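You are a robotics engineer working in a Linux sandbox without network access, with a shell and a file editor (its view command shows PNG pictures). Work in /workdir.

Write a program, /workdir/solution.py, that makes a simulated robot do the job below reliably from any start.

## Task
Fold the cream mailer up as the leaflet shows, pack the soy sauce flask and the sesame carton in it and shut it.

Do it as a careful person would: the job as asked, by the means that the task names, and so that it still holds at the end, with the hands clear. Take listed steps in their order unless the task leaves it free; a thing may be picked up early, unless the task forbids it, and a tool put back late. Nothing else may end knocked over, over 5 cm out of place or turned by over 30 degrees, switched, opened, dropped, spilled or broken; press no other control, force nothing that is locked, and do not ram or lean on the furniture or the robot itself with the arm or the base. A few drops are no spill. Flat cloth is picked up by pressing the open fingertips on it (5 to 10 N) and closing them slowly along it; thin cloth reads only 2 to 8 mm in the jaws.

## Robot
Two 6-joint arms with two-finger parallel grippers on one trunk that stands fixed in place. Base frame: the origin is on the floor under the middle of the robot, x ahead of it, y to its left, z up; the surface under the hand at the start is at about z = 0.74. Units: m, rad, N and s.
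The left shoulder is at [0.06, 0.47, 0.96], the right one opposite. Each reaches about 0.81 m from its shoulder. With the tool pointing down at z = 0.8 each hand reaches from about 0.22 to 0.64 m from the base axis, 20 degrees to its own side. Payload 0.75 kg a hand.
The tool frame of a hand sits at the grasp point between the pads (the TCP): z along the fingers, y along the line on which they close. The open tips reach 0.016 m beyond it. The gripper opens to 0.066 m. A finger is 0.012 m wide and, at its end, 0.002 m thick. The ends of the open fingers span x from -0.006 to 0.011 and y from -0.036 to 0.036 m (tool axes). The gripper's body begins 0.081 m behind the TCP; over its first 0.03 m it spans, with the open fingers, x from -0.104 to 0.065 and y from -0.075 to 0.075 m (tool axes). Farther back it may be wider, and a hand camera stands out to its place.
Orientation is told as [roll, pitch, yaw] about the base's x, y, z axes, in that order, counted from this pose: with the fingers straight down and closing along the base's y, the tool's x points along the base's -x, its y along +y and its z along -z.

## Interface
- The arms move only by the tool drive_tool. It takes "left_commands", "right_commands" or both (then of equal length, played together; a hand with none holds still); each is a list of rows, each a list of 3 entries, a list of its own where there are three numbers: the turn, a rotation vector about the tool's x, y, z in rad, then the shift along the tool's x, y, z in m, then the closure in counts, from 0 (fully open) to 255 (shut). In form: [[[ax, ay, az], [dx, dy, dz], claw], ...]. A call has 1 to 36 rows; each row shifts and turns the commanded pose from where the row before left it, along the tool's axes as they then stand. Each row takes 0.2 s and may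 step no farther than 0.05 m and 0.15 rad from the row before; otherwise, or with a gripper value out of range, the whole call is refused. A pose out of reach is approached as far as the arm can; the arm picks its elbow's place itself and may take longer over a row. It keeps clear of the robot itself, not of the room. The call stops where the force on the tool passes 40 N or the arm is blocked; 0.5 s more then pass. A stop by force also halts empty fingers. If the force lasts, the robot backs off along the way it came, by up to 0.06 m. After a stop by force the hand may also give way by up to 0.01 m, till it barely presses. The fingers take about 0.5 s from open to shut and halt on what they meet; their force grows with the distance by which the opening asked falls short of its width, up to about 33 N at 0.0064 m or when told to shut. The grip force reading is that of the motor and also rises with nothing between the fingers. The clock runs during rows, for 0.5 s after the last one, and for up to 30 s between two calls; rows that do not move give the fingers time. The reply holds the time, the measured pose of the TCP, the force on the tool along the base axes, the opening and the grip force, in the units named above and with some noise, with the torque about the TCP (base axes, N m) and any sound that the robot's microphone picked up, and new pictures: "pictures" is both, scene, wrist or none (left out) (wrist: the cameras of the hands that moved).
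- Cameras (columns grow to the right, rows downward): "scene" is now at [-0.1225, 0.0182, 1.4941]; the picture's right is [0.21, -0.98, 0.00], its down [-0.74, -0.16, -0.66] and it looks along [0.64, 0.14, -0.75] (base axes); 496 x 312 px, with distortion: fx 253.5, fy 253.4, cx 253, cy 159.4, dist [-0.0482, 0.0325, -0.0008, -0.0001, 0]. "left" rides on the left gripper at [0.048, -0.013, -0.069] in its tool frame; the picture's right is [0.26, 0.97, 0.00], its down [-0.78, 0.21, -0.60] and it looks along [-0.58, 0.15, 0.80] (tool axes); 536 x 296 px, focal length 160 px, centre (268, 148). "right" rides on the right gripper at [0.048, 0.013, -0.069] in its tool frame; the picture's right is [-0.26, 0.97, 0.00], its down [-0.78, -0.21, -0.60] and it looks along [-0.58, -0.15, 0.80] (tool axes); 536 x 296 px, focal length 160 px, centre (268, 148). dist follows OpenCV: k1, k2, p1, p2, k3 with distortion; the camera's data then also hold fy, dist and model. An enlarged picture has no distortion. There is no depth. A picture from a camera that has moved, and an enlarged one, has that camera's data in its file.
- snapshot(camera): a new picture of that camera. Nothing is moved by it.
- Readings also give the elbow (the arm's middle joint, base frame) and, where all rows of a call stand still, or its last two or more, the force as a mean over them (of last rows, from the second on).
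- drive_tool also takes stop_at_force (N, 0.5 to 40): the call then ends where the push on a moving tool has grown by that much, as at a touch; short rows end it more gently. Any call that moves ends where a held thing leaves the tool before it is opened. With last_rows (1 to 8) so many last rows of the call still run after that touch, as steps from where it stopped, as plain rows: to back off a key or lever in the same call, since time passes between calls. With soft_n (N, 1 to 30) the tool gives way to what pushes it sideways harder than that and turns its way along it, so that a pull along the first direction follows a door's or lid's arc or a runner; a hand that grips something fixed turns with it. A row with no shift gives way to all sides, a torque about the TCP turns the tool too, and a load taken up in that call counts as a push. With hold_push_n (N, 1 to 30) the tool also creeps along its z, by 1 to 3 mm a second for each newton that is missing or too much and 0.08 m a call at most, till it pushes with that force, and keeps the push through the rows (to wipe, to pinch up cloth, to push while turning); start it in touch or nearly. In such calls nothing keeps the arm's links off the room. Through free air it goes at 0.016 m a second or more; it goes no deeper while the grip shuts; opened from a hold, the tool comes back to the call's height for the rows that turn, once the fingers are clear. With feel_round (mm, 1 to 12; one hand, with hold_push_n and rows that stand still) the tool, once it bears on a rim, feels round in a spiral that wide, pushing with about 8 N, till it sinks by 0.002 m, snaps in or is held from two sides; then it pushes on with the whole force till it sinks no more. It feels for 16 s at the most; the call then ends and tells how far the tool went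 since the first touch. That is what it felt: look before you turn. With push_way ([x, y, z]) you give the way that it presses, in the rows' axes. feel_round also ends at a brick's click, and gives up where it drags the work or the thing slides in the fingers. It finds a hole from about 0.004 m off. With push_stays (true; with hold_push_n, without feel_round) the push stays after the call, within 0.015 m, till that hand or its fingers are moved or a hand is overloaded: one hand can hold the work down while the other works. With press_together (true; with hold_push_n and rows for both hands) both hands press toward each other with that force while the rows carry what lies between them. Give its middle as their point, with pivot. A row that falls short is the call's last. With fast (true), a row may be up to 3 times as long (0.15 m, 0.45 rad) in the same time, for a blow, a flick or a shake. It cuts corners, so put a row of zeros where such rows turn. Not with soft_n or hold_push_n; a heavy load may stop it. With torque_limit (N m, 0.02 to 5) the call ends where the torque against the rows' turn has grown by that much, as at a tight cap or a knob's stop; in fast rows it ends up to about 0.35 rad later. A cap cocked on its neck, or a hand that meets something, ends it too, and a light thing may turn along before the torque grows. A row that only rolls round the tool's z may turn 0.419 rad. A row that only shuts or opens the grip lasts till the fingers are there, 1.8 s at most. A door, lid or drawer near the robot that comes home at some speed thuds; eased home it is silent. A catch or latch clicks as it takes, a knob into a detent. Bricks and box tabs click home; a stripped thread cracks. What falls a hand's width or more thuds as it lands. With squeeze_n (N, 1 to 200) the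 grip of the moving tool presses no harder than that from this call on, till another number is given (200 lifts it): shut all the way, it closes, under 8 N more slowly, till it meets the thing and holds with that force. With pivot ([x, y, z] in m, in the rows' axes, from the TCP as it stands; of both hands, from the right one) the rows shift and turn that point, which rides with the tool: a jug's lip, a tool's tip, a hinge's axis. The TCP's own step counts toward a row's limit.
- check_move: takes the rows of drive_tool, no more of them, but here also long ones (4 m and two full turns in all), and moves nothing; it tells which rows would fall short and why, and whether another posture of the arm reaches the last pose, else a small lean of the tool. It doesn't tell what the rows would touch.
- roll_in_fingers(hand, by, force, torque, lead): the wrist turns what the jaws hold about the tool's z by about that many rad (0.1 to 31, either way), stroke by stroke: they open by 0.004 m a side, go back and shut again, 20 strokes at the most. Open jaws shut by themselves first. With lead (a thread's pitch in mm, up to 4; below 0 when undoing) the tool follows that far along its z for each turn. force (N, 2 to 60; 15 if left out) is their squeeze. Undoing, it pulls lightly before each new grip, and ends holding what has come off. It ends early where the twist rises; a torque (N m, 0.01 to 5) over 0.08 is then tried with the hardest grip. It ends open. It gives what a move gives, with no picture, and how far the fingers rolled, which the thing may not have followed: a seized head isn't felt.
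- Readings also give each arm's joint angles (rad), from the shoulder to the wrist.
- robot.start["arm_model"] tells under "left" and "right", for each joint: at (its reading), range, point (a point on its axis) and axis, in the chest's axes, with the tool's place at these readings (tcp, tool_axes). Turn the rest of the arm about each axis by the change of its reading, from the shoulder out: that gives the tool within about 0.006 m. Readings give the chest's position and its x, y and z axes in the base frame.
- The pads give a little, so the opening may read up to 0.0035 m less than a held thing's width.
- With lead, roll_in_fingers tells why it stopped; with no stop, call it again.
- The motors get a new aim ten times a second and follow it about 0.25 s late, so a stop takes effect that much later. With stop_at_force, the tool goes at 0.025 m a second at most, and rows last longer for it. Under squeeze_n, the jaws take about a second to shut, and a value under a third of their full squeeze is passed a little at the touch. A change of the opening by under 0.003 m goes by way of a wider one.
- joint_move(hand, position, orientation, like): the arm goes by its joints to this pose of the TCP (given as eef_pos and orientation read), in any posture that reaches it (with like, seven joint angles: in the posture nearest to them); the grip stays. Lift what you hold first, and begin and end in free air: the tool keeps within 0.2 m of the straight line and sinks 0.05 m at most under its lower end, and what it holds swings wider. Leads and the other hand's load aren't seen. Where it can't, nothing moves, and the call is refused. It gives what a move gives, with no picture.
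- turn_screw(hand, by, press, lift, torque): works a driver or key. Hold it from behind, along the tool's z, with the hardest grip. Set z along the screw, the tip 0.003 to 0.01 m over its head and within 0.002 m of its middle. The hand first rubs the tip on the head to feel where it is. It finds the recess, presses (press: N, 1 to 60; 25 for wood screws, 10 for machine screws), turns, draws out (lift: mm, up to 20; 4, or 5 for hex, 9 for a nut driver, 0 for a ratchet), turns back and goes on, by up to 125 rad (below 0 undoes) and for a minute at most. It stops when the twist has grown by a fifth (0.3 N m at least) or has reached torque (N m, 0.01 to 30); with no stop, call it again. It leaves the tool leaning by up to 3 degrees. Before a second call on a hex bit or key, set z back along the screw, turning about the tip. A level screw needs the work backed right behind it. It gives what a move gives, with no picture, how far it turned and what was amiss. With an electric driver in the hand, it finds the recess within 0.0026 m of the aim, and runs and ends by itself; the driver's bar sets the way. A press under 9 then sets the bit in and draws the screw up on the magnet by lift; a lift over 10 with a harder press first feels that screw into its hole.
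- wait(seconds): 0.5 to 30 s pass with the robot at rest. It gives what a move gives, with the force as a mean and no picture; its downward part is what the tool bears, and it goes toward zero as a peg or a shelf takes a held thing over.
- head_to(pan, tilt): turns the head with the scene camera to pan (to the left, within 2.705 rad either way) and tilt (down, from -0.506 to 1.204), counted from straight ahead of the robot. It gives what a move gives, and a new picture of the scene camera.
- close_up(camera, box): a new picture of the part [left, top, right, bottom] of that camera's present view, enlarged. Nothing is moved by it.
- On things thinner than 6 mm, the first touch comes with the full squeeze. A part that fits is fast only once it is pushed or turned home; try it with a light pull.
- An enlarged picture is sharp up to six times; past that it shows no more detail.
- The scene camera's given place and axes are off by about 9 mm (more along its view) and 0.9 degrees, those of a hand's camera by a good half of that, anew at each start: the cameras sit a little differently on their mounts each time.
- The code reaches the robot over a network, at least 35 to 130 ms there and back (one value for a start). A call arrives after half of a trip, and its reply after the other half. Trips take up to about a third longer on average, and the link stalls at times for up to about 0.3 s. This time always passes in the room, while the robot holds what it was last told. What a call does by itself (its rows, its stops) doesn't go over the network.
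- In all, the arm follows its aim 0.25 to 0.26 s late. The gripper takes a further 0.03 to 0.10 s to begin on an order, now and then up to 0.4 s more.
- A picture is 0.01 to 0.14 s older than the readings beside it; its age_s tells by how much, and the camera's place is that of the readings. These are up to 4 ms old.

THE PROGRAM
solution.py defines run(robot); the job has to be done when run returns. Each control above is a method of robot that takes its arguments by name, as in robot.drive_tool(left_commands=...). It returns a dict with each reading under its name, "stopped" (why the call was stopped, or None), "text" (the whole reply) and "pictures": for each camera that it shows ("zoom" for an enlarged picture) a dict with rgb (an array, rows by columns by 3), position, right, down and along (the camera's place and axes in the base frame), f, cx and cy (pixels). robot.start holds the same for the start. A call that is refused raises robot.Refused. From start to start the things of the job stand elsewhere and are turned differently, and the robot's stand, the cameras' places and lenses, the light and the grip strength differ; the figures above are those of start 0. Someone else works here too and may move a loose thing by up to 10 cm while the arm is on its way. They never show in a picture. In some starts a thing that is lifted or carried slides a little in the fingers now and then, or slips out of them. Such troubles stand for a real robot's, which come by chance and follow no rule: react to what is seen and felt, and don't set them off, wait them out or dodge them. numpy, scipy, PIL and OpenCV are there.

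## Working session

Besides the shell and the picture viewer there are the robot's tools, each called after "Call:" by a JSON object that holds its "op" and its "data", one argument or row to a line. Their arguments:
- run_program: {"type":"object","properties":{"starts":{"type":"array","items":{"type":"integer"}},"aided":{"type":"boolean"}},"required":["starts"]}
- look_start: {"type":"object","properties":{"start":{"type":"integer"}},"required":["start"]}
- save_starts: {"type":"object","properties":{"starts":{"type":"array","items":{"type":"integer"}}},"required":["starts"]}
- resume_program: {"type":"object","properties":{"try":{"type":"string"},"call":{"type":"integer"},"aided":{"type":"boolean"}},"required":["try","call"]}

Start 0 reads:
t: 0.0
left_eef_pos: [0.3325, 0.1172, 0.9877]
left_orientation: [0.011, 0.011, -0.004]
left_ft_force: [-0.3, 0.3, -0.5]
left_torque: [0.02, 0.0, 0.02]
left_grip_width: 0.0659
left_gripper_force: 0.0
left_joint angles: [0.913, 0.321, 0.0, 1.377, 0.002, 1.459, 0.908]
left_elbow: [0.1506, 0.35, 1.2287]
right_eef_pos: [0.3244, -0.1387, 1.0313]
right_orientation: [-0.012, 0.011, 0.005]
right_ft_force: [0.8, -0.7, -0.4]
right_torque: [-0.02, 0.01, 0.01]
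right_grip_width: 0.066
right_gripper_force: 0.0
right_joint angles: [0.897, 0.232, 0.0, 1.361, 0.002, 1.564, 0.892]
right_elbow: [0.1351, -0.3715, 1.239]
chest position: [-0.0001, 0.0001, 0.9598]
chest axes: [[1.0, 0.0, 0.0], [0.0, 1.0, 0.0], [0.0, 0.0, 1.0]]
head pan, tilt: [0.213, 0.853]
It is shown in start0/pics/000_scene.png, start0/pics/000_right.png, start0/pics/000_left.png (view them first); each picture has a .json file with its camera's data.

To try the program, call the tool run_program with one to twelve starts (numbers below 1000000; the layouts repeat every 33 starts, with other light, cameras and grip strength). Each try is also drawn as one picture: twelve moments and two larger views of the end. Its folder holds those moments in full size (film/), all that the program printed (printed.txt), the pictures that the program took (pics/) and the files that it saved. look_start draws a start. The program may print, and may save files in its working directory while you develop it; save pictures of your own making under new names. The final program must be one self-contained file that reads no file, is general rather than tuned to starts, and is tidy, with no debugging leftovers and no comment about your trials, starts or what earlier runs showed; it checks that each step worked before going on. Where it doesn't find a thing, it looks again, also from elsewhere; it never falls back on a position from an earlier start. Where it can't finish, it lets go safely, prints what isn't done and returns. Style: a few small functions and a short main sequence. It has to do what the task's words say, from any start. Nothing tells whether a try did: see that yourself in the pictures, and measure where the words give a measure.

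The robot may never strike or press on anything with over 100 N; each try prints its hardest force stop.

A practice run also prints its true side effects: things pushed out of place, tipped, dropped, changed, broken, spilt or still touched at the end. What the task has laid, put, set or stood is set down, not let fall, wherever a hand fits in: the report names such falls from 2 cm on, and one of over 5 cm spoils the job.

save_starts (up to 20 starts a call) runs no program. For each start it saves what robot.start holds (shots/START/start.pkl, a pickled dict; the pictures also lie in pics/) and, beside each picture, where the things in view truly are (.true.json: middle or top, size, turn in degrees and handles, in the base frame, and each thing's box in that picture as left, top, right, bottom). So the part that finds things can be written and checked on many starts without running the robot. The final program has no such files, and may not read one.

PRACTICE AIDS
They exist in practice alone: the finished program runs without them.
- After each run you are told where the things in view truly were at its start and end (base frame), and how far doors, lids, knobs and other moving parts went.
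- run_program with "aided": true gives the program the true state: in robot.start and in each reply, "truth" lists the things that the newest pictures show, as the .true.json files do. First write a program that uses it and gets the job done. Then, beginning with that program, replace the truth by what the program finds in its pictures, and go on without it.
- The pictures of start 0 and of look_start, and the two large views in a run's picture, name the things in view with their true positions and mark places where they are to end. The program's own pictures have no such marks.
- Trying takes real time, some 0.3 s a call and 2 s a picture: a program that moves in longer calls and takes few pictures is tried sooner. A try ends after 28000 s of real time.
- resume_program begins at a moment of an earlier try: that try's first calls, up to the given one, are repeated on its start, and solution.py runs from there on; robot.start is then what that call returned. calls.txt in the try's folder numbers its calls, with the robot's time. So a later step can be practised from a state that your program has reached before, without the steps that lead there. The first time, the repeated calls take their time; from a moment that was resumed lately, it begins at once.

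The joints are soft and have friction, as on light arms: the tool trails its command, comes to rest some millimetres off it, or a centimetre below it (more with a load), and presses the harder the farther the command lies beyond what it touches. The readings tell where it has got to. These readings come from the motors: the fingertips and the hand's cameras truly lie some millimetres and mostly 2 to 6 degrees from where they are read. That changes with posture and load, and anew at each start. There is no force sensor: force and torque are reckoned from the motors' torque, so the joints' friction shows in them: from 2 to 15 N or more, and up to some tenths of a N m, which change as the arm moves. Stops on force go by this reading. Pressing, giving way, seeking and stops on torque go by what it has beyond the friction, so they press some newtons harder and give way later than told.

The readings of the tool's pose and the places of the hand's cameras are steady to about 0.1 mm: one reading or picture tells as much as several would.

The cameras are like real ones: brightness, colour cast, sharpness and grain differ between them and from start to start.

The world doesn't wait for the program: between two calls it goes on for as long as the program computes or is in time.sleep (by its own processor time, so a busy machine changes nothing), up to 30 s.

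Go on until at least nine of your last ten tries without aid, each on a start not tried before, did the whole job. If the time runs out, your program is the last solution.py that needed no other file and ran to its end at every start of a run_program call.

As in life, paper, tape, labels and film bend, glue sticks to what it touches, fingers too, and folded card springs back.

```bash
cd /workdir; ls -laR . | head -50; cat start0/pics/*.json; nproc; free -g; python3 -c "import cv2, numpy, scipy; print(cv2.__version__, numpy.__version__, scipy.__version__)"
```

```text
.:
total 16
drwxr-xr-x  4 agent agent 4096 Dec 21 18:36 .
drwxr-xr-x 22 root  root  4096 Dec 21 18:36 ..
drwxr-xr-x  2 agent agent 4096 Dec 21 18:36 pics
drwxr-xr-x  3 agent agent 4096 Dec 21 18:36 start0

./pics:
total 8
drwxr-xr-x 2 agent agent 4096 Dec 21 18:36 .
drwxr-xr-x 4 agent agent 4096 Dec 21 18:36 ..

./start0:
total 12
drwxr-xr-x 3 agent agent 4096 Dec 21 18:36 .
drwxr-xr-x 4 agent agent 4096 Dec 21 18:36 ..
drwxr-xr-x 2 agent agent 4096 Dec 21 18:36 pics

./start0/pics:
total 688
drwxr-xr-x 2 agent agent   4096 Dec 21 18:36 .
drwxr-xr-x 3 agent agent   4096 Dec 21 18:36 ..
-rw-r--r-- 1 agent agent    196 Jan  1  1970 000_left.json
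-rw-r--r-- 1 agent agent 224723 Jan  1  1970 000_left.png
-rw-r--r-- 1 agent agent    198 Jan  1  1970 000_right.json
-rw-r--r-- 1 agent agent 232102 Jan  1  1970 000_right.png
-rw-r--r-- 1 agent agent    278 Jan  1  1970 000_scene.json
-rw-r--r-- 1 agent agent 223943 Jan  1  1970 000_scene.png
{"position": [0.2853, 0.1042, 1.057], "right": [-0.252, 0.9677, 0.0125], "down": [0.7832, 0.1964, 0.5899], "along": [0.5683, 0.1584, -0.8073], "f": 160.0, "cx": 268.0, "cy": 148.0, "age_s": 0.026}{"position": [0.2778, -0.1254, 1.1012], "right": [0.2522, 0.9676, -0.0148], "down": [0.7828, -0.195, 0.591], "along": [0.569, -0.1606, -0.8066], "f": 160.0, "cx": 268.0, "cy": 148.0, "age_s": 0.024}{"position": [-0.1225, 0.0182, 1.4941], "right": [0.2113, -0.9774, 0.0], "down": [-0.7362, -0.1591, -0.6578], "along": [0.6429, 0.139, -0.7532], "f": 253.5, "cx": 253.0, "cy": 159.4, "fy": 253.4, "dist": [-0.0482, 0.0325, -0.0008, -0.0001, 0], "model": "radial", "age_s": 0.038}2
               total        used        free      shared  buff/cache   available
Mem:               3           0           3           0           0           3
Swap:              0           0           0
4.12.0 2.3.5 1.16.1
```

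View /workdir/start0/pics/000_scene.png

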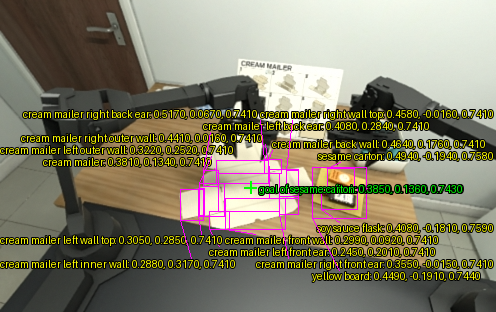

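View /workdir/start0/pics/000_right.png

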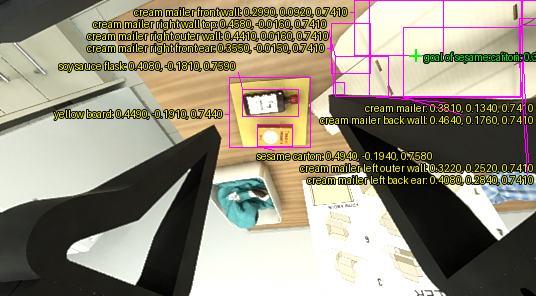

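View /workdir/start0/pics/000_left.png

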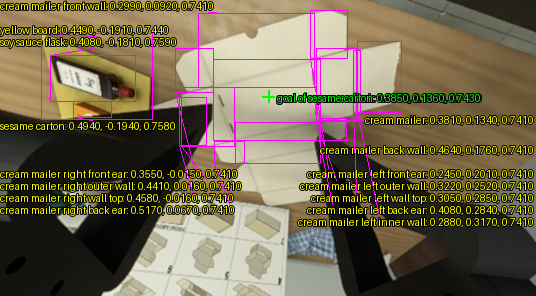

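Call:
{"op": "save_starts", "data": {
  "starts": [0,1,2,3,4,5,6,7,8,9,10,11,12,13,14,15,16,17,18,19]
}}

```text
shots/0: start.pkl, pics/000_scene.true.json, pics/000_right.true.json, pics/000_left.true.json
shots/1: start.pkl, pics/000_scene.true.json, pics/000_right.true.json, pics/000_left.true.json
shots/2: start.pkl, pics/000_scene.true.json, pics/000_right.true.json, pics/000_left.true.json
shots/3: start.pkl, pics/000_scene.true.json, pics/000_right.true.json, pics/000_left.true.json
shots/4: start.pkl, pics/000_scene.true.json, pics/000_right.true.json, pics/000_left.true.json
shots/5: start.pkl, pics/000_scene.true.json, pics/000_right.true.json, pics/000_left.true.json
shots/6: start.pkl, pics/000_scene.true.json, pics/000_right.true.json, pics/000_left.true.json
shots/7: start.pkl, pics/000_scene.true.json, pics/000_right.true.json, pics/000_left.true.json
shots/8: start.pkl, pics/000_scene.true.json, pics/000_right.true.json, pics/000_left.true.json
shots/9: start.pkl, pics/000_scene.true.json, pics/000_right.true.json, pics/000_left.true.json
shots/10: start.pkl, pics/000_scene.true.json, pics/000_right.true.json, pics/000_left.true.json
shots/11: start.pkl, pics/000_scene.true.json, pics/000_right.true.json, pics/000_left.true.json
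shots/12: start.pkl, pics/000_scene.true.json, pics/000_right.true.json, pics/000_left.true.json
shots/13: start.pkl, pics/000_scene.true.json, pics/000_right.true.json, pics/000_left.true.json
shots/14: start.pkl, pics/000_scene.true.json, pics/000_right.true.json, pics/000_left.true.json
shots/15: start.pkl, pics/000_scene.true.json, pics/000_right.true.json, pics/000_left.true.json
shots/16: start.pkl, pics/000_scene.true.json, pics/000_right.true.json, pics/000_left.true.json
shots/17: start.pkl, pics/000_scene.true.json, pics/000_right.true.json, pics/000_left.true.json
shots/18: start.pkl, pics/000_scene.true.json, pics/000_right.true.json, pics/000_left.true.json
shots/19: start.pkl, pics/000_scene.true.json, pics/000_right.true.json, pics/000_left.true.json
```

```bash
cd /workdir; cat > solution.py <<'EOF'
import numpy as np
def run(robot):
    print({k:(v if k not in('pictures',) else list(v)) for k,v in robot.start.items()})
    print([m for m in dir(robot) if not m.startswith('_')])
    r=robot.joint_move(hand='left',position=[0.25,0.42,1.0],orientation=[0,0,0])
    print(r['text'])
    r=robot.joint_move(hand='right',position=[0.25,-0.42,1.0],orientation=[0,0,0])
    print(r['text'])
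    r=robot.snapshot(camera='scene')
    robot.close_up(camera='scene',box=[230,50,350,130])
    robot.close_up(camera='scene',box=[230,50,300,100])
    robot.close_up(camera='scene',box=[280,50,350,100])
    robot.close_up(camera='scene',box=[230,85,300,135])
    robot.close_up(camera='scene',box=[280,85,350,135])
    robot.close_up(camera='scene',box=[170,110,380,245])
    r=robot.close_up(camera='scene',box=[300,150,380,225])
    print({k:(v if k not in('pictures',) else {a:{b:(c if b!='rgb' else c.shape) for b,c in p.items()} for a,p in v.items()}) for k,v in r.items()})
EOF
```

```text
(no output)
```

Call:
{"op": "run_program", "data": {
  "starts": [0],
  "aided": true
}}

```text
start 0: the program ran to its end; ended at 4 s after 10 calls; force stops 0; side effects: none; picture: runs/002_start0/film.png
truly, at the start (base frame, m): cream mailer middle [0.381, 0.134, 0.741], turned -63.0 degrees; soy sauce flask middle [0.408, -0.181, 0.759], turned -7.0 degrees; cream mailer inside top [0.385, 0.136, 0.743], turned -63.0 degrees; sesame carton middle [0.494, -0.194, 0.758], turned -14.0 degrees; cream mailer front wall middle [0.299, 0.092, 0.741], turned to 0.0 degrees (shut 90.0, open 0.0); cream mailer left front ear middle [0.245, 0.201, 0.741], turned to -0.0 degrees (shut 90.0, open 0.0); cream mailer left outer wall middle [0.322, 0.252, 0.741], turned to -0.0 degrees (shut 90.0, open 0.0); cream mailer right front ear middle [0.355, -0.015, 0.741], turned to -0.0 degrees (shut 90.0, open 0.0); cream mailer back wall middle [0.464, 0.176, 0.741], turned to -0.0 degrees (shut 90.0, open 0.0); cream mailer right outer wall middle [0.441, 0.016, 0.741], turned to -0.0 degrees (shut 90.0, open 0.0); cream mailer left wall top middle [0.305,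 0.285, 0.741], turned to 0.0 degrees (shut 90.0, open 0.0); cream mailer left back ear middle [0.408, 0.284, 0.741], turned to 0.0 degrees (shut 90.0, open 0.0); cream mailer right wall top middle [0.458, -0.016, 0.741], turned to 0.0 degrees (shut 90.0, open 0.0); yellow board middle [0.449, -0.191, 0.744], turned -10.0 degrees; cream mailer right back ear middle [0.517, 0.067, 0.741], turned to 0.0 degrees (shut 90.0, open 0.0); cream mailer left inner wall middle [0.288, 0.317, 0.741], turned to 0.0 degrees (shut 90.0, open 0.0)
truly, at the end (base frame, m): cream mailer middle [0.381, 0.134, 0.741], turned -63.0 degrees; soy sauce flask middle [0.408, -0.181, 0.759], turned -7.0 degrees; cream mailer inside top [0.385, 0.136, 0.743], turned -63.0 degrees; sesame carton middle [0.494, -0.194, 0.758], turned -14.0 degrees; cream mailer left inner wall middle [0.288, 0.317, 0.741], turned to 0.0 degrees (shut 90.0, open 0.0); cream mailer left wall top middle [0.305, 0.285, 0.741], turned to 0.0 degrees (shut 90.0, open 0.0); cream mailer left outer wall middle [0.322, 0.252, 0.741], turned to -0.0 degrees (shut 90.0, open 0.0); cream mailer left back ear middle [0.408, 0.284, 0.741], turned to 0.0 degrees (shut 90.0, open 0.0); cream mailer left front ear middle [0.245, 0.201, 0.741], turned to -0.0 degrees (shut 90.0, open 0.0); cream mailer left lid wing middle [0.495, 0.317, 0.741], turned to 0.0 degrees (shut 90.0, open 0.0); yellow board middle [0.449, -0.191, 0.744], turned -10.0 degrees; cream mailer back wall middle [0.464, 0.176, 0.741], turned to -0.0 degrees (shut 90.0, open 0.0); cream mailer front wall middle [0.299, 0.092, 0.741], turned to 0.0 degrees (shut 90.0, open 0.0); cream mailer lid middle [0.545, 0.217, 0.741], turned to -0.0 degrees (shut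 90.0, open 0.0)
truly, parts that move: cream mailer front wall turns from 90 (shut) to 0 (open) degrees: 0 at the start, 0 to 0 on the way, 0 at the end; cream mailer left front ear turns from 90 (shut) to 0 (open) degrees: -0 at the start, -0 to -0 on the way, -0 at the end; cream mailer left outer wall turns from 90 (shut) to 0 (open) degrees: -0 at the start, -0 to -0 on the way, -0 at the end; cream mailer right front ear turns from 90 (shut) to 0 (open) degrees: -0 at the start, -0 to -0 on the way, -0 at the end; cream mailer back wall turns from 90 (shut) to 0 (open) degrees: -0 at the start, -0 to -0 on the way, -0 at the end; cream mailer right outer wall turns from 90 (shut) to 0 (open) degrees: -0 at the start, -0 to -0 on the way, -0 at the end; cream mailer left wall top turns from 90 (shut) to 0 (open) degrees: 0 at the start, 0 to 0 on the way, 0 at the end; cream mailer left back ear turns from 90 (shut) to 0 (open) degrees: 0 at the start, 0 to 0 on the way, 0 at the end
'name': 'cream mailer inside', 'top': [0.385, 0.136, 0.743], 'size': [0.152, 0.091], 'yaw': -63.0}, {'name': 'sesame carton', 'centre': [0.494, -0.194, 0.758], 'size': [0.052, 0.085, 0.02], 'yaw': -14.0, 'tilt': 0, 'foot_top_z': [0.748, 0.768]}, {'name': 'cream mailer left inner wall', 'centre': [0.288, 0.317, 0.741], 'handles': [[0.277, 0.34, 0.741]], 'moves': 'turns', 'axis': [0.89, 0.45, 0.0], 'pivot': [0.303, 0.288, 0.741], 'now': 0.0, 'shut_open': [90.0, 0.0]}, {'name': 'cream mailer left wall top', 'centre': [0.305, 0.285, 0.741], 'moves': 'turns', 'axis': [0.89, 0.45, 0.0], 'pivot': [0.306, 0.282, 0.741], 'now': 0.0, 'shut_open': [90.0, 0.0]}, {'name': 'cream mailer left outer wall', 'centre': [0.322, 0.252, 0.741], 'moves': 'turns', 'axis': [0.89, 0.45, 0.0], 'pivot': [0.337, 0.222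, 0.741], 'now': -0.0, 'shut_open': [90.0, 0.0]}, {'name': 'cream mailer left back ear', 'centre': [0.408, 0.284, 0.741], 'handles': [[0.395, 0.3, 0.741]], 'moves': 'turns', 'axis': [0.89, 0.45, 0.0], 'pivot': [0.422, 0.261, 0.741], 'now': 0.0, 'shut_open': [90.0, 0.0]}, {'name': 'cream mailer left front ear', 'centre': [0.245, 0.201, 0.741], 'handles': [[0.239, 0.221, 0.741]], 'moves': 'turns', 'axis': [0.89, 0.45, 0.0], 'pivot': [0.255, 0.177, 0.741], 'now': -0.0, 'shut_open': [90.0, 0.0]}, {'name': 'cream mailer left lid wing', 'centre': [0.495, 0.317, 0.741], 'handles': [[0.494, 0.345, 0.741]], 'moves': 'turns', 'axis': [0.89, 0.45, 0.0], 'pivot': [0.504, 0.294, 0.741], 'now': 0.0, 'shut_open': [90.0, 0.0]}, {'name': 'yellow board', 'centre': [0.449, -0.191, 0.744], 'size': [0.17, 0.17, 0.008], 'yaw': -10.0, 'tilt': 0, 'foot_top_z': [0.74, 0.748]}, {'name': 'cream mailer back wall', 'centre': [0.464, 0.176, 0.741], 'moves': 'turns', 'axis': [0.45, -0.89, 0.0], 'pivot': [0.434, 0.161, 0.741], 'now': -0.0, 'shut_open': [90.0, 0.0]}, {'name': 'cream mailer front wall', 'centre': [0.299, 0.092, 0.741], 'moves': 'turns', 'axis': [-0.45, 0.89, 0.0], 'pivot': [0.329, 0.107, 0.741], 'now': 0.0, 'shut_open': [90.0, 0.0]}, {'name': 'cream mailer lid', 'centre': [0.545, 0.217, 0.741], 'moves': 'turns', 'axis': [0.45, -0.89, 0.0], 'pivot': [0.494, 0.191, 0.741], 'now': -0.0, 'shut_open': [90.0, 0.0]}], 'pictures': {'zoom': {'position': array([-0.1225,  0.0182,  1.4941]), 'right': array([ 0.2113, -0.9774,  0.    ]), 'down': array([-0.7362, -0.1591, -0.6578]), 'along': array([ 0.6429,  0.139 , -0.7532]), 'f': 1039.9, 'cx': -112.4, 'cy': 38.6, 'age_s': 0.03, 'rgb': (312, 496, 3)}}}
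```

```bash
cd /workdir; ls -R runs/002_start0; cat runs/002_start0/printed.txt | cut -c1-5000; cat runs/002_start0/calls.txt
```

```text
runs/002_start0:
calls.txt
film
film.png
pics
printed.txt
solution.py

runs/002_start0/film:
00_0s.png
01_0s.png
02_0s.png
03_4s.png
04_4s.png
05_4s.png
06_4s.png
07_4s.png
08_4s.png
09_4s.png
10_4s.png
11_4s.png

runs/002_start0/pics:
000_left.json
000_left.png
000_right.json
000_right.png
000_scene.json
000_scene.png
003_scene.json
003_scene.png
004_zoom.json
004_zoom.png
005_zoom.json
005_zoom.png
006_zoom.json
006_zoom.png
007_zoom.json
007_zoom.png
008_zoom.json
008_zoom.png
009_zoom.json
009_zoom.png
010_zoom.json
010_zoom.png
{'stopped': None, 'text': 't: 0.0\nleft_eef_pos: [0.3325, 0.1172, 0.9877]\nleft_orientation: [0.011, 0.011, -0.004]\nleft_ft_force: [-0.3, 0.3, -0.5]\nleft_torque: [0.02, 0.0, 0.02]\nleft_grip_width: 0.0659\nleft_gripper_force: 0.0\nleft_joint angles: [0.913, 0.321, 0.0, 1.377, 0.002, 1.459, 0.908]\nleft_elbow: [0.1506, 0.35, 1.2287]\nright_eef_pos: [0.3244, -0.1387, 1.0313]\nright_orientation: [-0.012, 0.011, 0.005]\nright_ft_force: [0.8, -0.7, -0.4]\nright_torque: [-0.02, 0.01, 0.01]\nright_grip_width: 0.066\nright_gripper_force: 0.0\nright_joint angles: [0.897, 0.232, 0.0, 1.361, 0.002, 1.564, 0.892]\nright_elbow: [0.1351, -0.3715, 1.239]\nchest position: [-0.0001, 0.0001, 0.9598]\nchest axes: [[1.0, 0.0, 0.0], [0.0, 1.0, 0.0], [0.0, 0.0, 1.0]]\nhead pan, tilt: [0.213, 0.853]', 't': 0.0, 'left_eef_pos': [0.3325, 0.1172, 0.9877], 'left_orientation': [0.011, 0.011, -0.004], 'left_ft_force': [-0.3, 0.3, -0.5], 'left_torque': [0.02, 0.0, 0.02], 'left_grip_width': 0.0659, 'left_gripper_force': 0.0, 'left_joint angles': [0.913, 0.321, 0.0, 1.377, 0.002, 1.459, 0.908], 'left_elbow': [0.1506, 0.35, 1.2287], 'right_eef_pos':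 [0.3244, -0.1387, 1.0313], 'right_orientation': [-0.012, 0.011, 0.005], 'right_ft_force': [0.8, -0.7, -0.4], 'right_torque': [-0.02, 0.01, 0.01], 'right_grip_width': 0.066, 'right_gripper_force': 0.0, 'right_joint angles': [0.897, 0.232, 0.0, 1.361, 0.002, 1.564, 0.892], 'right_elbow': [0.1351, -0.3715, 1.239], 'chest position': [-0.0001, 0.0001, 0.9598], 'chest axes': [[1.0, 0.0, 0.0], [0.0, 1.0, 0.0], [0.0, 0.0, 1.0]], 'head pan, tilt': [0.213, 0.853], 'truth': [{'name': 'cream mailer', 'centre': [0.381, 0.134, 0.741], 'size': [0.196, 0.118, 0.003], 'yaw': -63.0, 'tilt': 0, 'foot_top_z': [0.74, 0.743]}, {'name': 'soy sauce flask', 'centre': [0.408, -0.181, 0.759], 'size': [0.05, 0.119, 0.022], 'yaw': -7.0, 'tilt': 0, 'foot_top_z': [0.748, 0.77]}, {'name': 'cream mailer inside', 'top': [0.385, 0.136, 0.743], 'size': [0.152, 0.091], 'yaw': -63.0}, {'name': 'sesame carton', 'centre': [0.494, -0.194, 0.758], 'size': [0.052, 0.085, 0.02], 'yaw': -14.0, 'tilt': 0, 'foot_top_z': [0.748, 0.768]}, {'name': 'cream mailer front wall', 'centre': [0.299, 0.092, 0.741], 'moves': 'turns', 'axis': [-0.45, 0.89, 0.0], 'pivot': [0.329, 0.107, 0.741], 'now': 0.0, 'shut_open': [90.0, 0.0]}, {'name': 'cream mailer left front ear', 'centre': [0.245, 0.201, 0.741], 'handles': [[0.239, 0.221, 0.741]], 'moves': 'turns', 'axis': [0.89, 0.45, 0.0], 'pivot': [0.255, 0.177, 0.741], 'now': -0.0, 'shut_open': [90.0, 0.0]}, {'name': 'cream mailer left outer wall', 'centre': [0.322, 0.252, 0.741], 'moves': 'turns', 'axis': [0.89, 0.45, 0.0], 'pivot': [0.337, 0.222, 0.741], 'now': -0.0, 'shut_open': [90.0, 0.0]}, {'name': 'cream mailer right front ear', 'centre': [0.355, -0.015, 0.741], 'handles': [[0.368, -0.032, 0.741]], 'moves': 'turns', 'axis': [-0.89, -0.45, 0.0], 'pivot': [0.341, 0.007, 0.741],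 'now': -0.0, 'shut_open': [90.0, 0.0]}, {'name': 'cream mailer back wall', 'centre': [0.464, 0.176, 0.741], 'moves': 'turns', 'axis': [0.45, -0.89, 0.0], 'pivot': [0.434, 0.161, 0.741], 'now': -0.0, 'shut_open': [90.0, 0.0]}, {'name': 'cream mailer right outer wall', 'centre': [0.441, 0.016, 0.741], 'moves': 'turns', 'axis': [-0.89, -0.45, 0.0], 'pivot': [0.426, 0.047, 0.741], 'now': -0.0, 'shut_open': [90.0, 0.0]}, {'name': 'cream mailer left wall top', 'centre': [0.305, 0.285, 0.741], 'moves': 'turns', 'axis': [0.89, 0.45, 0.0], 'pivot': [0.306, 0.282, 0.741], 'now': 0.0, 'shut_open': [90.0, 0.0]}, {'name': 'cream mailer left back ear', 'centre': [0.408, 0.284, 0.741], 'handles': [[0.395, 0.3, 0.741]], 'moves': 'turns', 'axis': [0.89, 0.45, 0.0], 'pivot': [0.422, 0.261, 0.741], 'now': 0.0, 'shut_open': [90.0, 0.0]}, {'name': 'cream mailer right wall top', 'centre': [0.458, -0.016, 0.741], 'moves': 'turns', 'axis': [-0.89, -0.45, 0.0], 'pivot': [0.456, -0.013, 0.741], 'now': 0.0, 'shut_open': [90.0, 0.0]}, {'name': 'yellow board', 'centre': [0.449, -0.191, 0.744], 'size': [0.17, 0.17, 0.008], 'yaw': -10.0, 'tilt': 0, 'foot_top_z': [0.74, 0.748]}, {'name': 'cream mailer right back ear', 'centre': [0.517, 0.067, 0.741], 'handles': [[0.523, 0.047, 0.741]], 'moves': 'turns', 'axis': [-0.89, -0.45, 0.0], 'pivot': [0.507, 0.092, 0.741], 'now': 0.0, 'shut_open': [90.0, 0.0]}, {'name': 'cream mailer left inner wall', 'centre': [0.288, 0.317, 0.741], 'handles': [[0.277, 0.34, 0.741]], 'moves': 'turns', 'axis': [0.89, 0.45, 0.0], 'pivot': [0.303, 0.288, 0.741], 'now': 0.0, 'shut_open': [90.0, 0.0]}], 'pictures': ['scene', 'right', 'left'], 'arm_model': {'left': {'at': [0.91228, 0.32184, 0.0, 1.37706, 0.00244, 1.4584, 0.90809], 'range': [[-3.05433, 3.05433], [-1.81514, 1.22173],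 [0.0, 0.0], [0.03491, 3.10669], [-3.05433, 3.05433], [-1.8326, 2.19911], [-3.05433, 3.05433]], 'point': [[0.06, 0.47, -0.048], [0.06, 0.47, 0.0], [0.06, 0.47, 0.0], [0.1527, 0.3503, 0.2657], [0.274, 0.1934, 0.2402], [0.3347, 0.1149, 0.2274], [0.3335, 0.1161, 0.12
['Refused', 'start']
t: 1.8
left_eef_pos: [0.2503, 0.4194, 0.9977]
left_orientation: [0.005, 0.016, -0.002]
left_ft_force: [4.5, -2.1, 1.9]
left_torque: [0.13, 0.14, -0.03]
left_grip_width: 0.0659
left_gripper_force: 0.1
left_joint angles: [0.26, -0.511, 0.0, 2.262, 0.0, 1.41, 0.258]
left_elbow: [-0.0327, 0.4947, 1.2522]
right_eef_pos: [0.3247, -0.139, 1.0314]
right_orientation: [-0.012, 0.009, 0.005]
right_ft_force: [-1.1, -1.9, -0.9]
right_torque: [0.12, -0.04, -0.02]
right_grip_width: 0.066
right_gripper_force: 0.1
right_joint angles: [0.897, 0.232, 0.0, 1.361, -0.002, 1.564, 0.892]
right_elbow: [0.1351, -0.3715, 1.239]
chest position: [-0.0001, 0.0001, 0.9598]
chest axes: [[1.0, 0.0001, 0.0], [-0.0001, 1.0, 0.0], [0.0, 0.0, 1.0]]
head pan, tilt: [0.213, 0.853]
t: 3.6
left_eef_pos: [0.2495, 0.42, 0.9971]
left_orientation: [0.005, 0.016, -0.003]
left_ft_force: [3.8, -2.4, 0.7]
left_torque: [0.07, 0.11, 0.0]
left_grip_width: 0.0659
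left_gripper_force: 0.0
left_joint angles: [0.258, -0.515, 0.0, 2.265, 0.0, 1.408, 0.255]
left_elbow: [-0.0327, 0.4934, 1.2507]
right_eef_pos: [0.2499, -0.4195, 0.9976]
right_orientation: [-0.007, 0.014, -0.001]
right_ft_force: [4.0, 1.4, 1.5]
right_torque: [-0.09, 0.11, 0.02]
right_grip_width: 0.066
right_gripper_force: 0.2
right_joint angles: [0.264, -0.513, 0.0, 2.264, -0.003, 1.408, 0.264]
right_elbow: [-0.0318, -0.4963, 1.2517]
chest position: [-0.0001, 0.0001, 0.9598]
chest axes: [[1.0, -0.0001, 0.0], [0.0001, 1.0, 0.0], [0.0, 0.0, 1.0]]
head pan, tilt: [0.213, 0.853]
{'stopped': None, 'text': '4.10 times; it has an f, cx and cy of its own', '4.10 times; it has an f, cx and cy of its own': '', 'truth': [{'name': 'cream mailer', 'centre': [0.381, 0.134, 0.741], 'size': [0.196, 0.118, 0.003], 'yaw': -63.0, 'tilt': 0, 'foot_top_z': [0.74, 0.743]}, {'name': 'soy sauce flask', 'centre': [0.408, -0.181, 0.759], 'size': [0.05, 0.119, 0.022], 'yaw': -7.0, 'tilt': 0, 'foot_top_z': [0.748, 0.77]}, {'name': 'cream mailer inside', 'top': [0.385, 0.136, 0.743], 'size': [0.152, 0.091], 'yaw': -63.0}, {'name': 'sesame carton', 'centre': [0.494, -0.194, 0.758], 'size': [0.052, 0.085, 0.02], 'yaw': -14.0, 'tilt': 0, 'foot_top_z': [0.748, 0.768]}, {'name': 'cream mailer left inner wall', 'centre': [0.288, 0.317, 0.741], 'handles': [[0.277, 0.34, 0.741]], 'moves': 'turns', 'axis': [0.89, 0.45, 0.0], 'pivot': [0.303, 0.288, 0.741], 'now': 0.0, 'shut_open': [90.0, 0.0]}, {'name': 'cream mailer left wall top', 'centre': [0.305, 0.285, 0.741], 'moves': 'turns', 'axis': [0.89, 0.45, 0.0], 'pivot': [0.306, 0.282, 0.741], 'now': 0.0, 'shut_open': [90.0, 0.0]}, {'name': 'cream mailer left outer wall', 'centre': [0.322, 0.252, 0.741], 'moves': 'turns', 'axis': [0.89, 0.45, 0.0], 'pivot': [0.337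, 0.222, 0.741], 'now': -0.0, 'shut_open': [90.0, 0.0]}, {'name': 'cream mailer left back ear', 'centre': [0.408, 0.284, 0.741], 'handles': [[0.395, 0.3, 0.741]], 'moves': 'turns', 'axis': [0.89, 0.45, 0.0], 'pivot': [0.422, 0.261, 0.741], 'now': 0.0, 'shut_open': [90.0, 0.0]}, {'name': 'cream mailer left front ear', 'centre': [0.245, 0.201, 0.741], 'handles': [[0.239, 0.221, 0.741]], 'moves': 'turns', 'axis': [0.89, 0.45, 0.0], 'pivot': [0.255, 0.177, 0.741], 'now': -0.0, 'shut_open': [90.0, 0.0]}, {'name': 'cream mailer left lid wing', 'centre': [0.495, 0.317, 0.741], 'handles': [[0.494, 0.345, 0.741]], 'moves': 'turns', 'axis': [0.89, 0.45, 0.0], 'pivot': [0.504, 0.294, 0.741], 'now': 0.0, 'shut_open': [90.0, 0.0]}, {'name': 'yellow board', 'centre': [0.449, -0.191, 0.744], 'size': [0.17, 0.17, 0.008], 'yaw': -10.0, 'tilt': 0, 'foot_top_z': [0.74, 0.748]}, {'name': 'cream mailer back wall', 'centre': [0.464, 0.176, 0.741], 'moves': 'turns', 'axis': [0.45, -0.89, 0.0], 'pivot': [0.434, 0.161, 0.741], 'now': -0.0, 'shut_open': [90.0, 0.0]}, {'name': 'cream mailer front wall', 'centre': [0.299, 0.092, 0.741], 'moves': 'turns', 'axis': [-0.45, 0.89, 0.0], 'pivot': [0.329, 0.107, 0.741], 'now': 0.0, 'shut_open': [90.0, 0.0]}, {'name': 'cream mailer lid', 'centre': [0.545, 0.217, 0.741], 'moves': 'turns', 'axis': [0.45, -0.89, 0.0], 'pivot': [0.494, 0.191, 0.741], 'now': -0.0, 'shut_open': [90.0, 0.0]}], 'pictures': {'zoom': {'position': array([-0.1225,  0.0182,  1.4941]), 'right': array([ 0.2113, -0.9774,  0.    ]), 'down': array([-0.7362, -0.1591, -0.6578]), 'along': array([ 0.6429,  0.139 , -0.7532]), 'f': 1039.9, 'cx': -112.4, 'cy': 38.6, 'age_s': 0.03, 'rgb': (312, 496, 3)}}}
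1 1.8 s joint_move
2 3.6 s joint_move
3 3.6 s snapshot
4 3.7 s close_up
5 4.0 s close_up
6 4.1 s close_up
7 4.2 s close_up
8 4.2 s close_up
9 4.3 s close_up
10 4.4 s close_up
```

View /workdir/runs/002_start0/film.png

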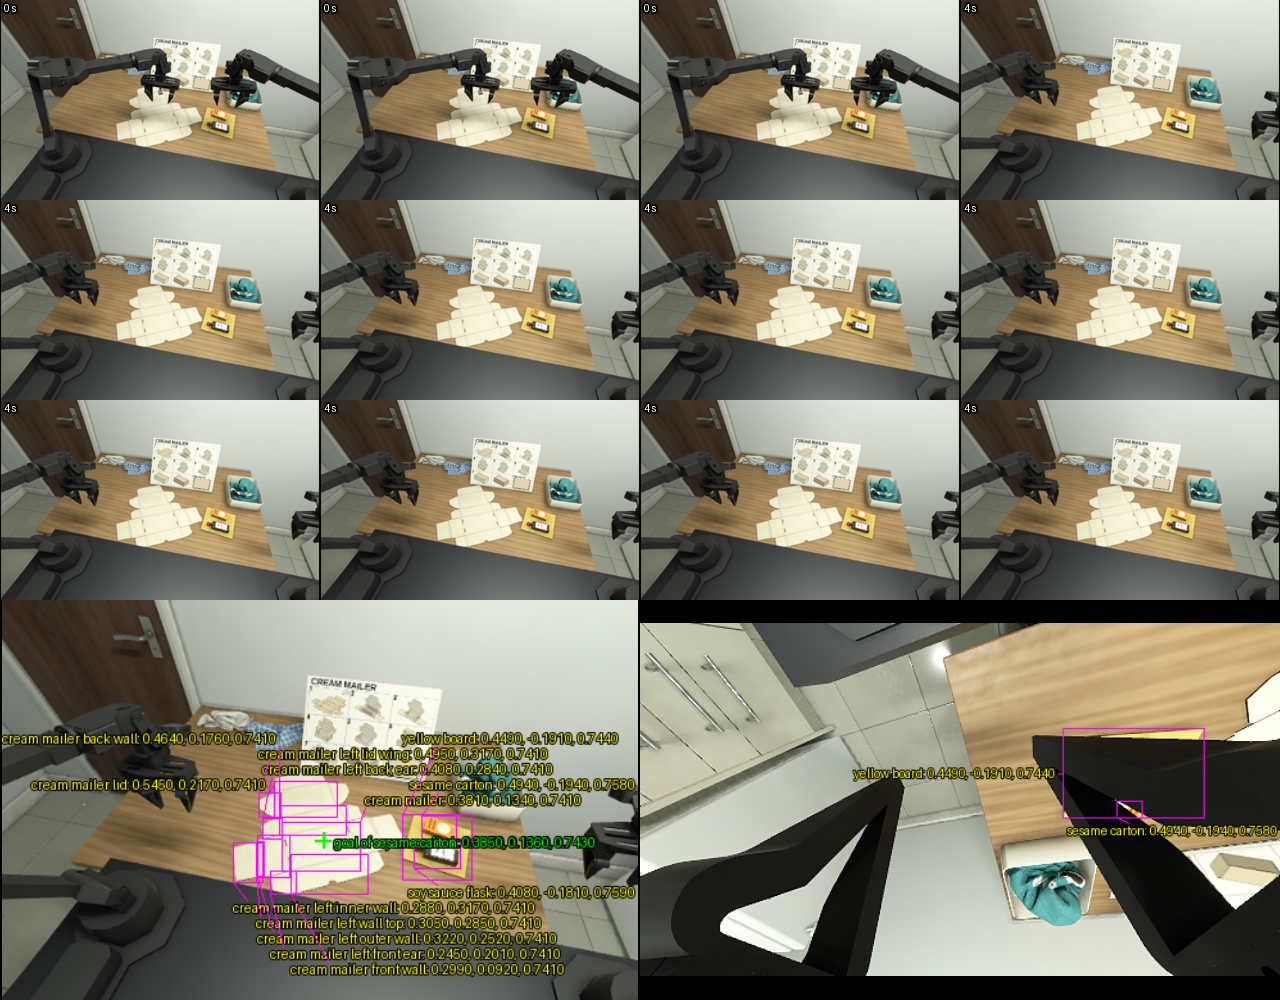

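```bash
cd /workdir; cat > mont.py <<'EOF'
import sys, cv2, numpy as np
def mont(files,out,cols=2,scale=1.0):
    ims=[cv2.imread(f) for f in files]
    ims=[cv2.resize(i,None,fx=scale,fy=scale,interpolation=cv2.INTER_CUBIC if scale>1 else cv2.INTER_AREA) for i in ims]
    for i,f in zip(ims,files): cv2.putText(i,f.split('/')[-1][:-4],(3,12),0,0.4,(0,0,255),1)
    h=max(i.shape[0] for i in ims); w=max(i.shape[1] for i in ims)
    rows=(len(ims)+cols-1)//cols
    M=np.zeros((rows*h,cols*w,3),np.uint8)
    for k,i in enumerate(ims): M[k//cols*h:k//cols*h+i.shape[0],k%cols*w:k%cols*w+i.shape[1]]=i
    cv2.imwrite(out,M)
if __name__=='__main__':
    mont(sys.argv[4:],sys.argv[1],int(sys.argv[2]),float(sys.argv[3]))
EOF
P=runs/002_start0/pics; python3 mont.py /tmp/a.png 2 1.5 $P/005_zoom.png $P/006_zoom.png $P/007_zoom.png $P/008_zoom.png;  python3 mont.py /tmp/b.png 2 1.5 $P/009_zoom.png $P/010_zoom.png
```

```text
(no output)
```

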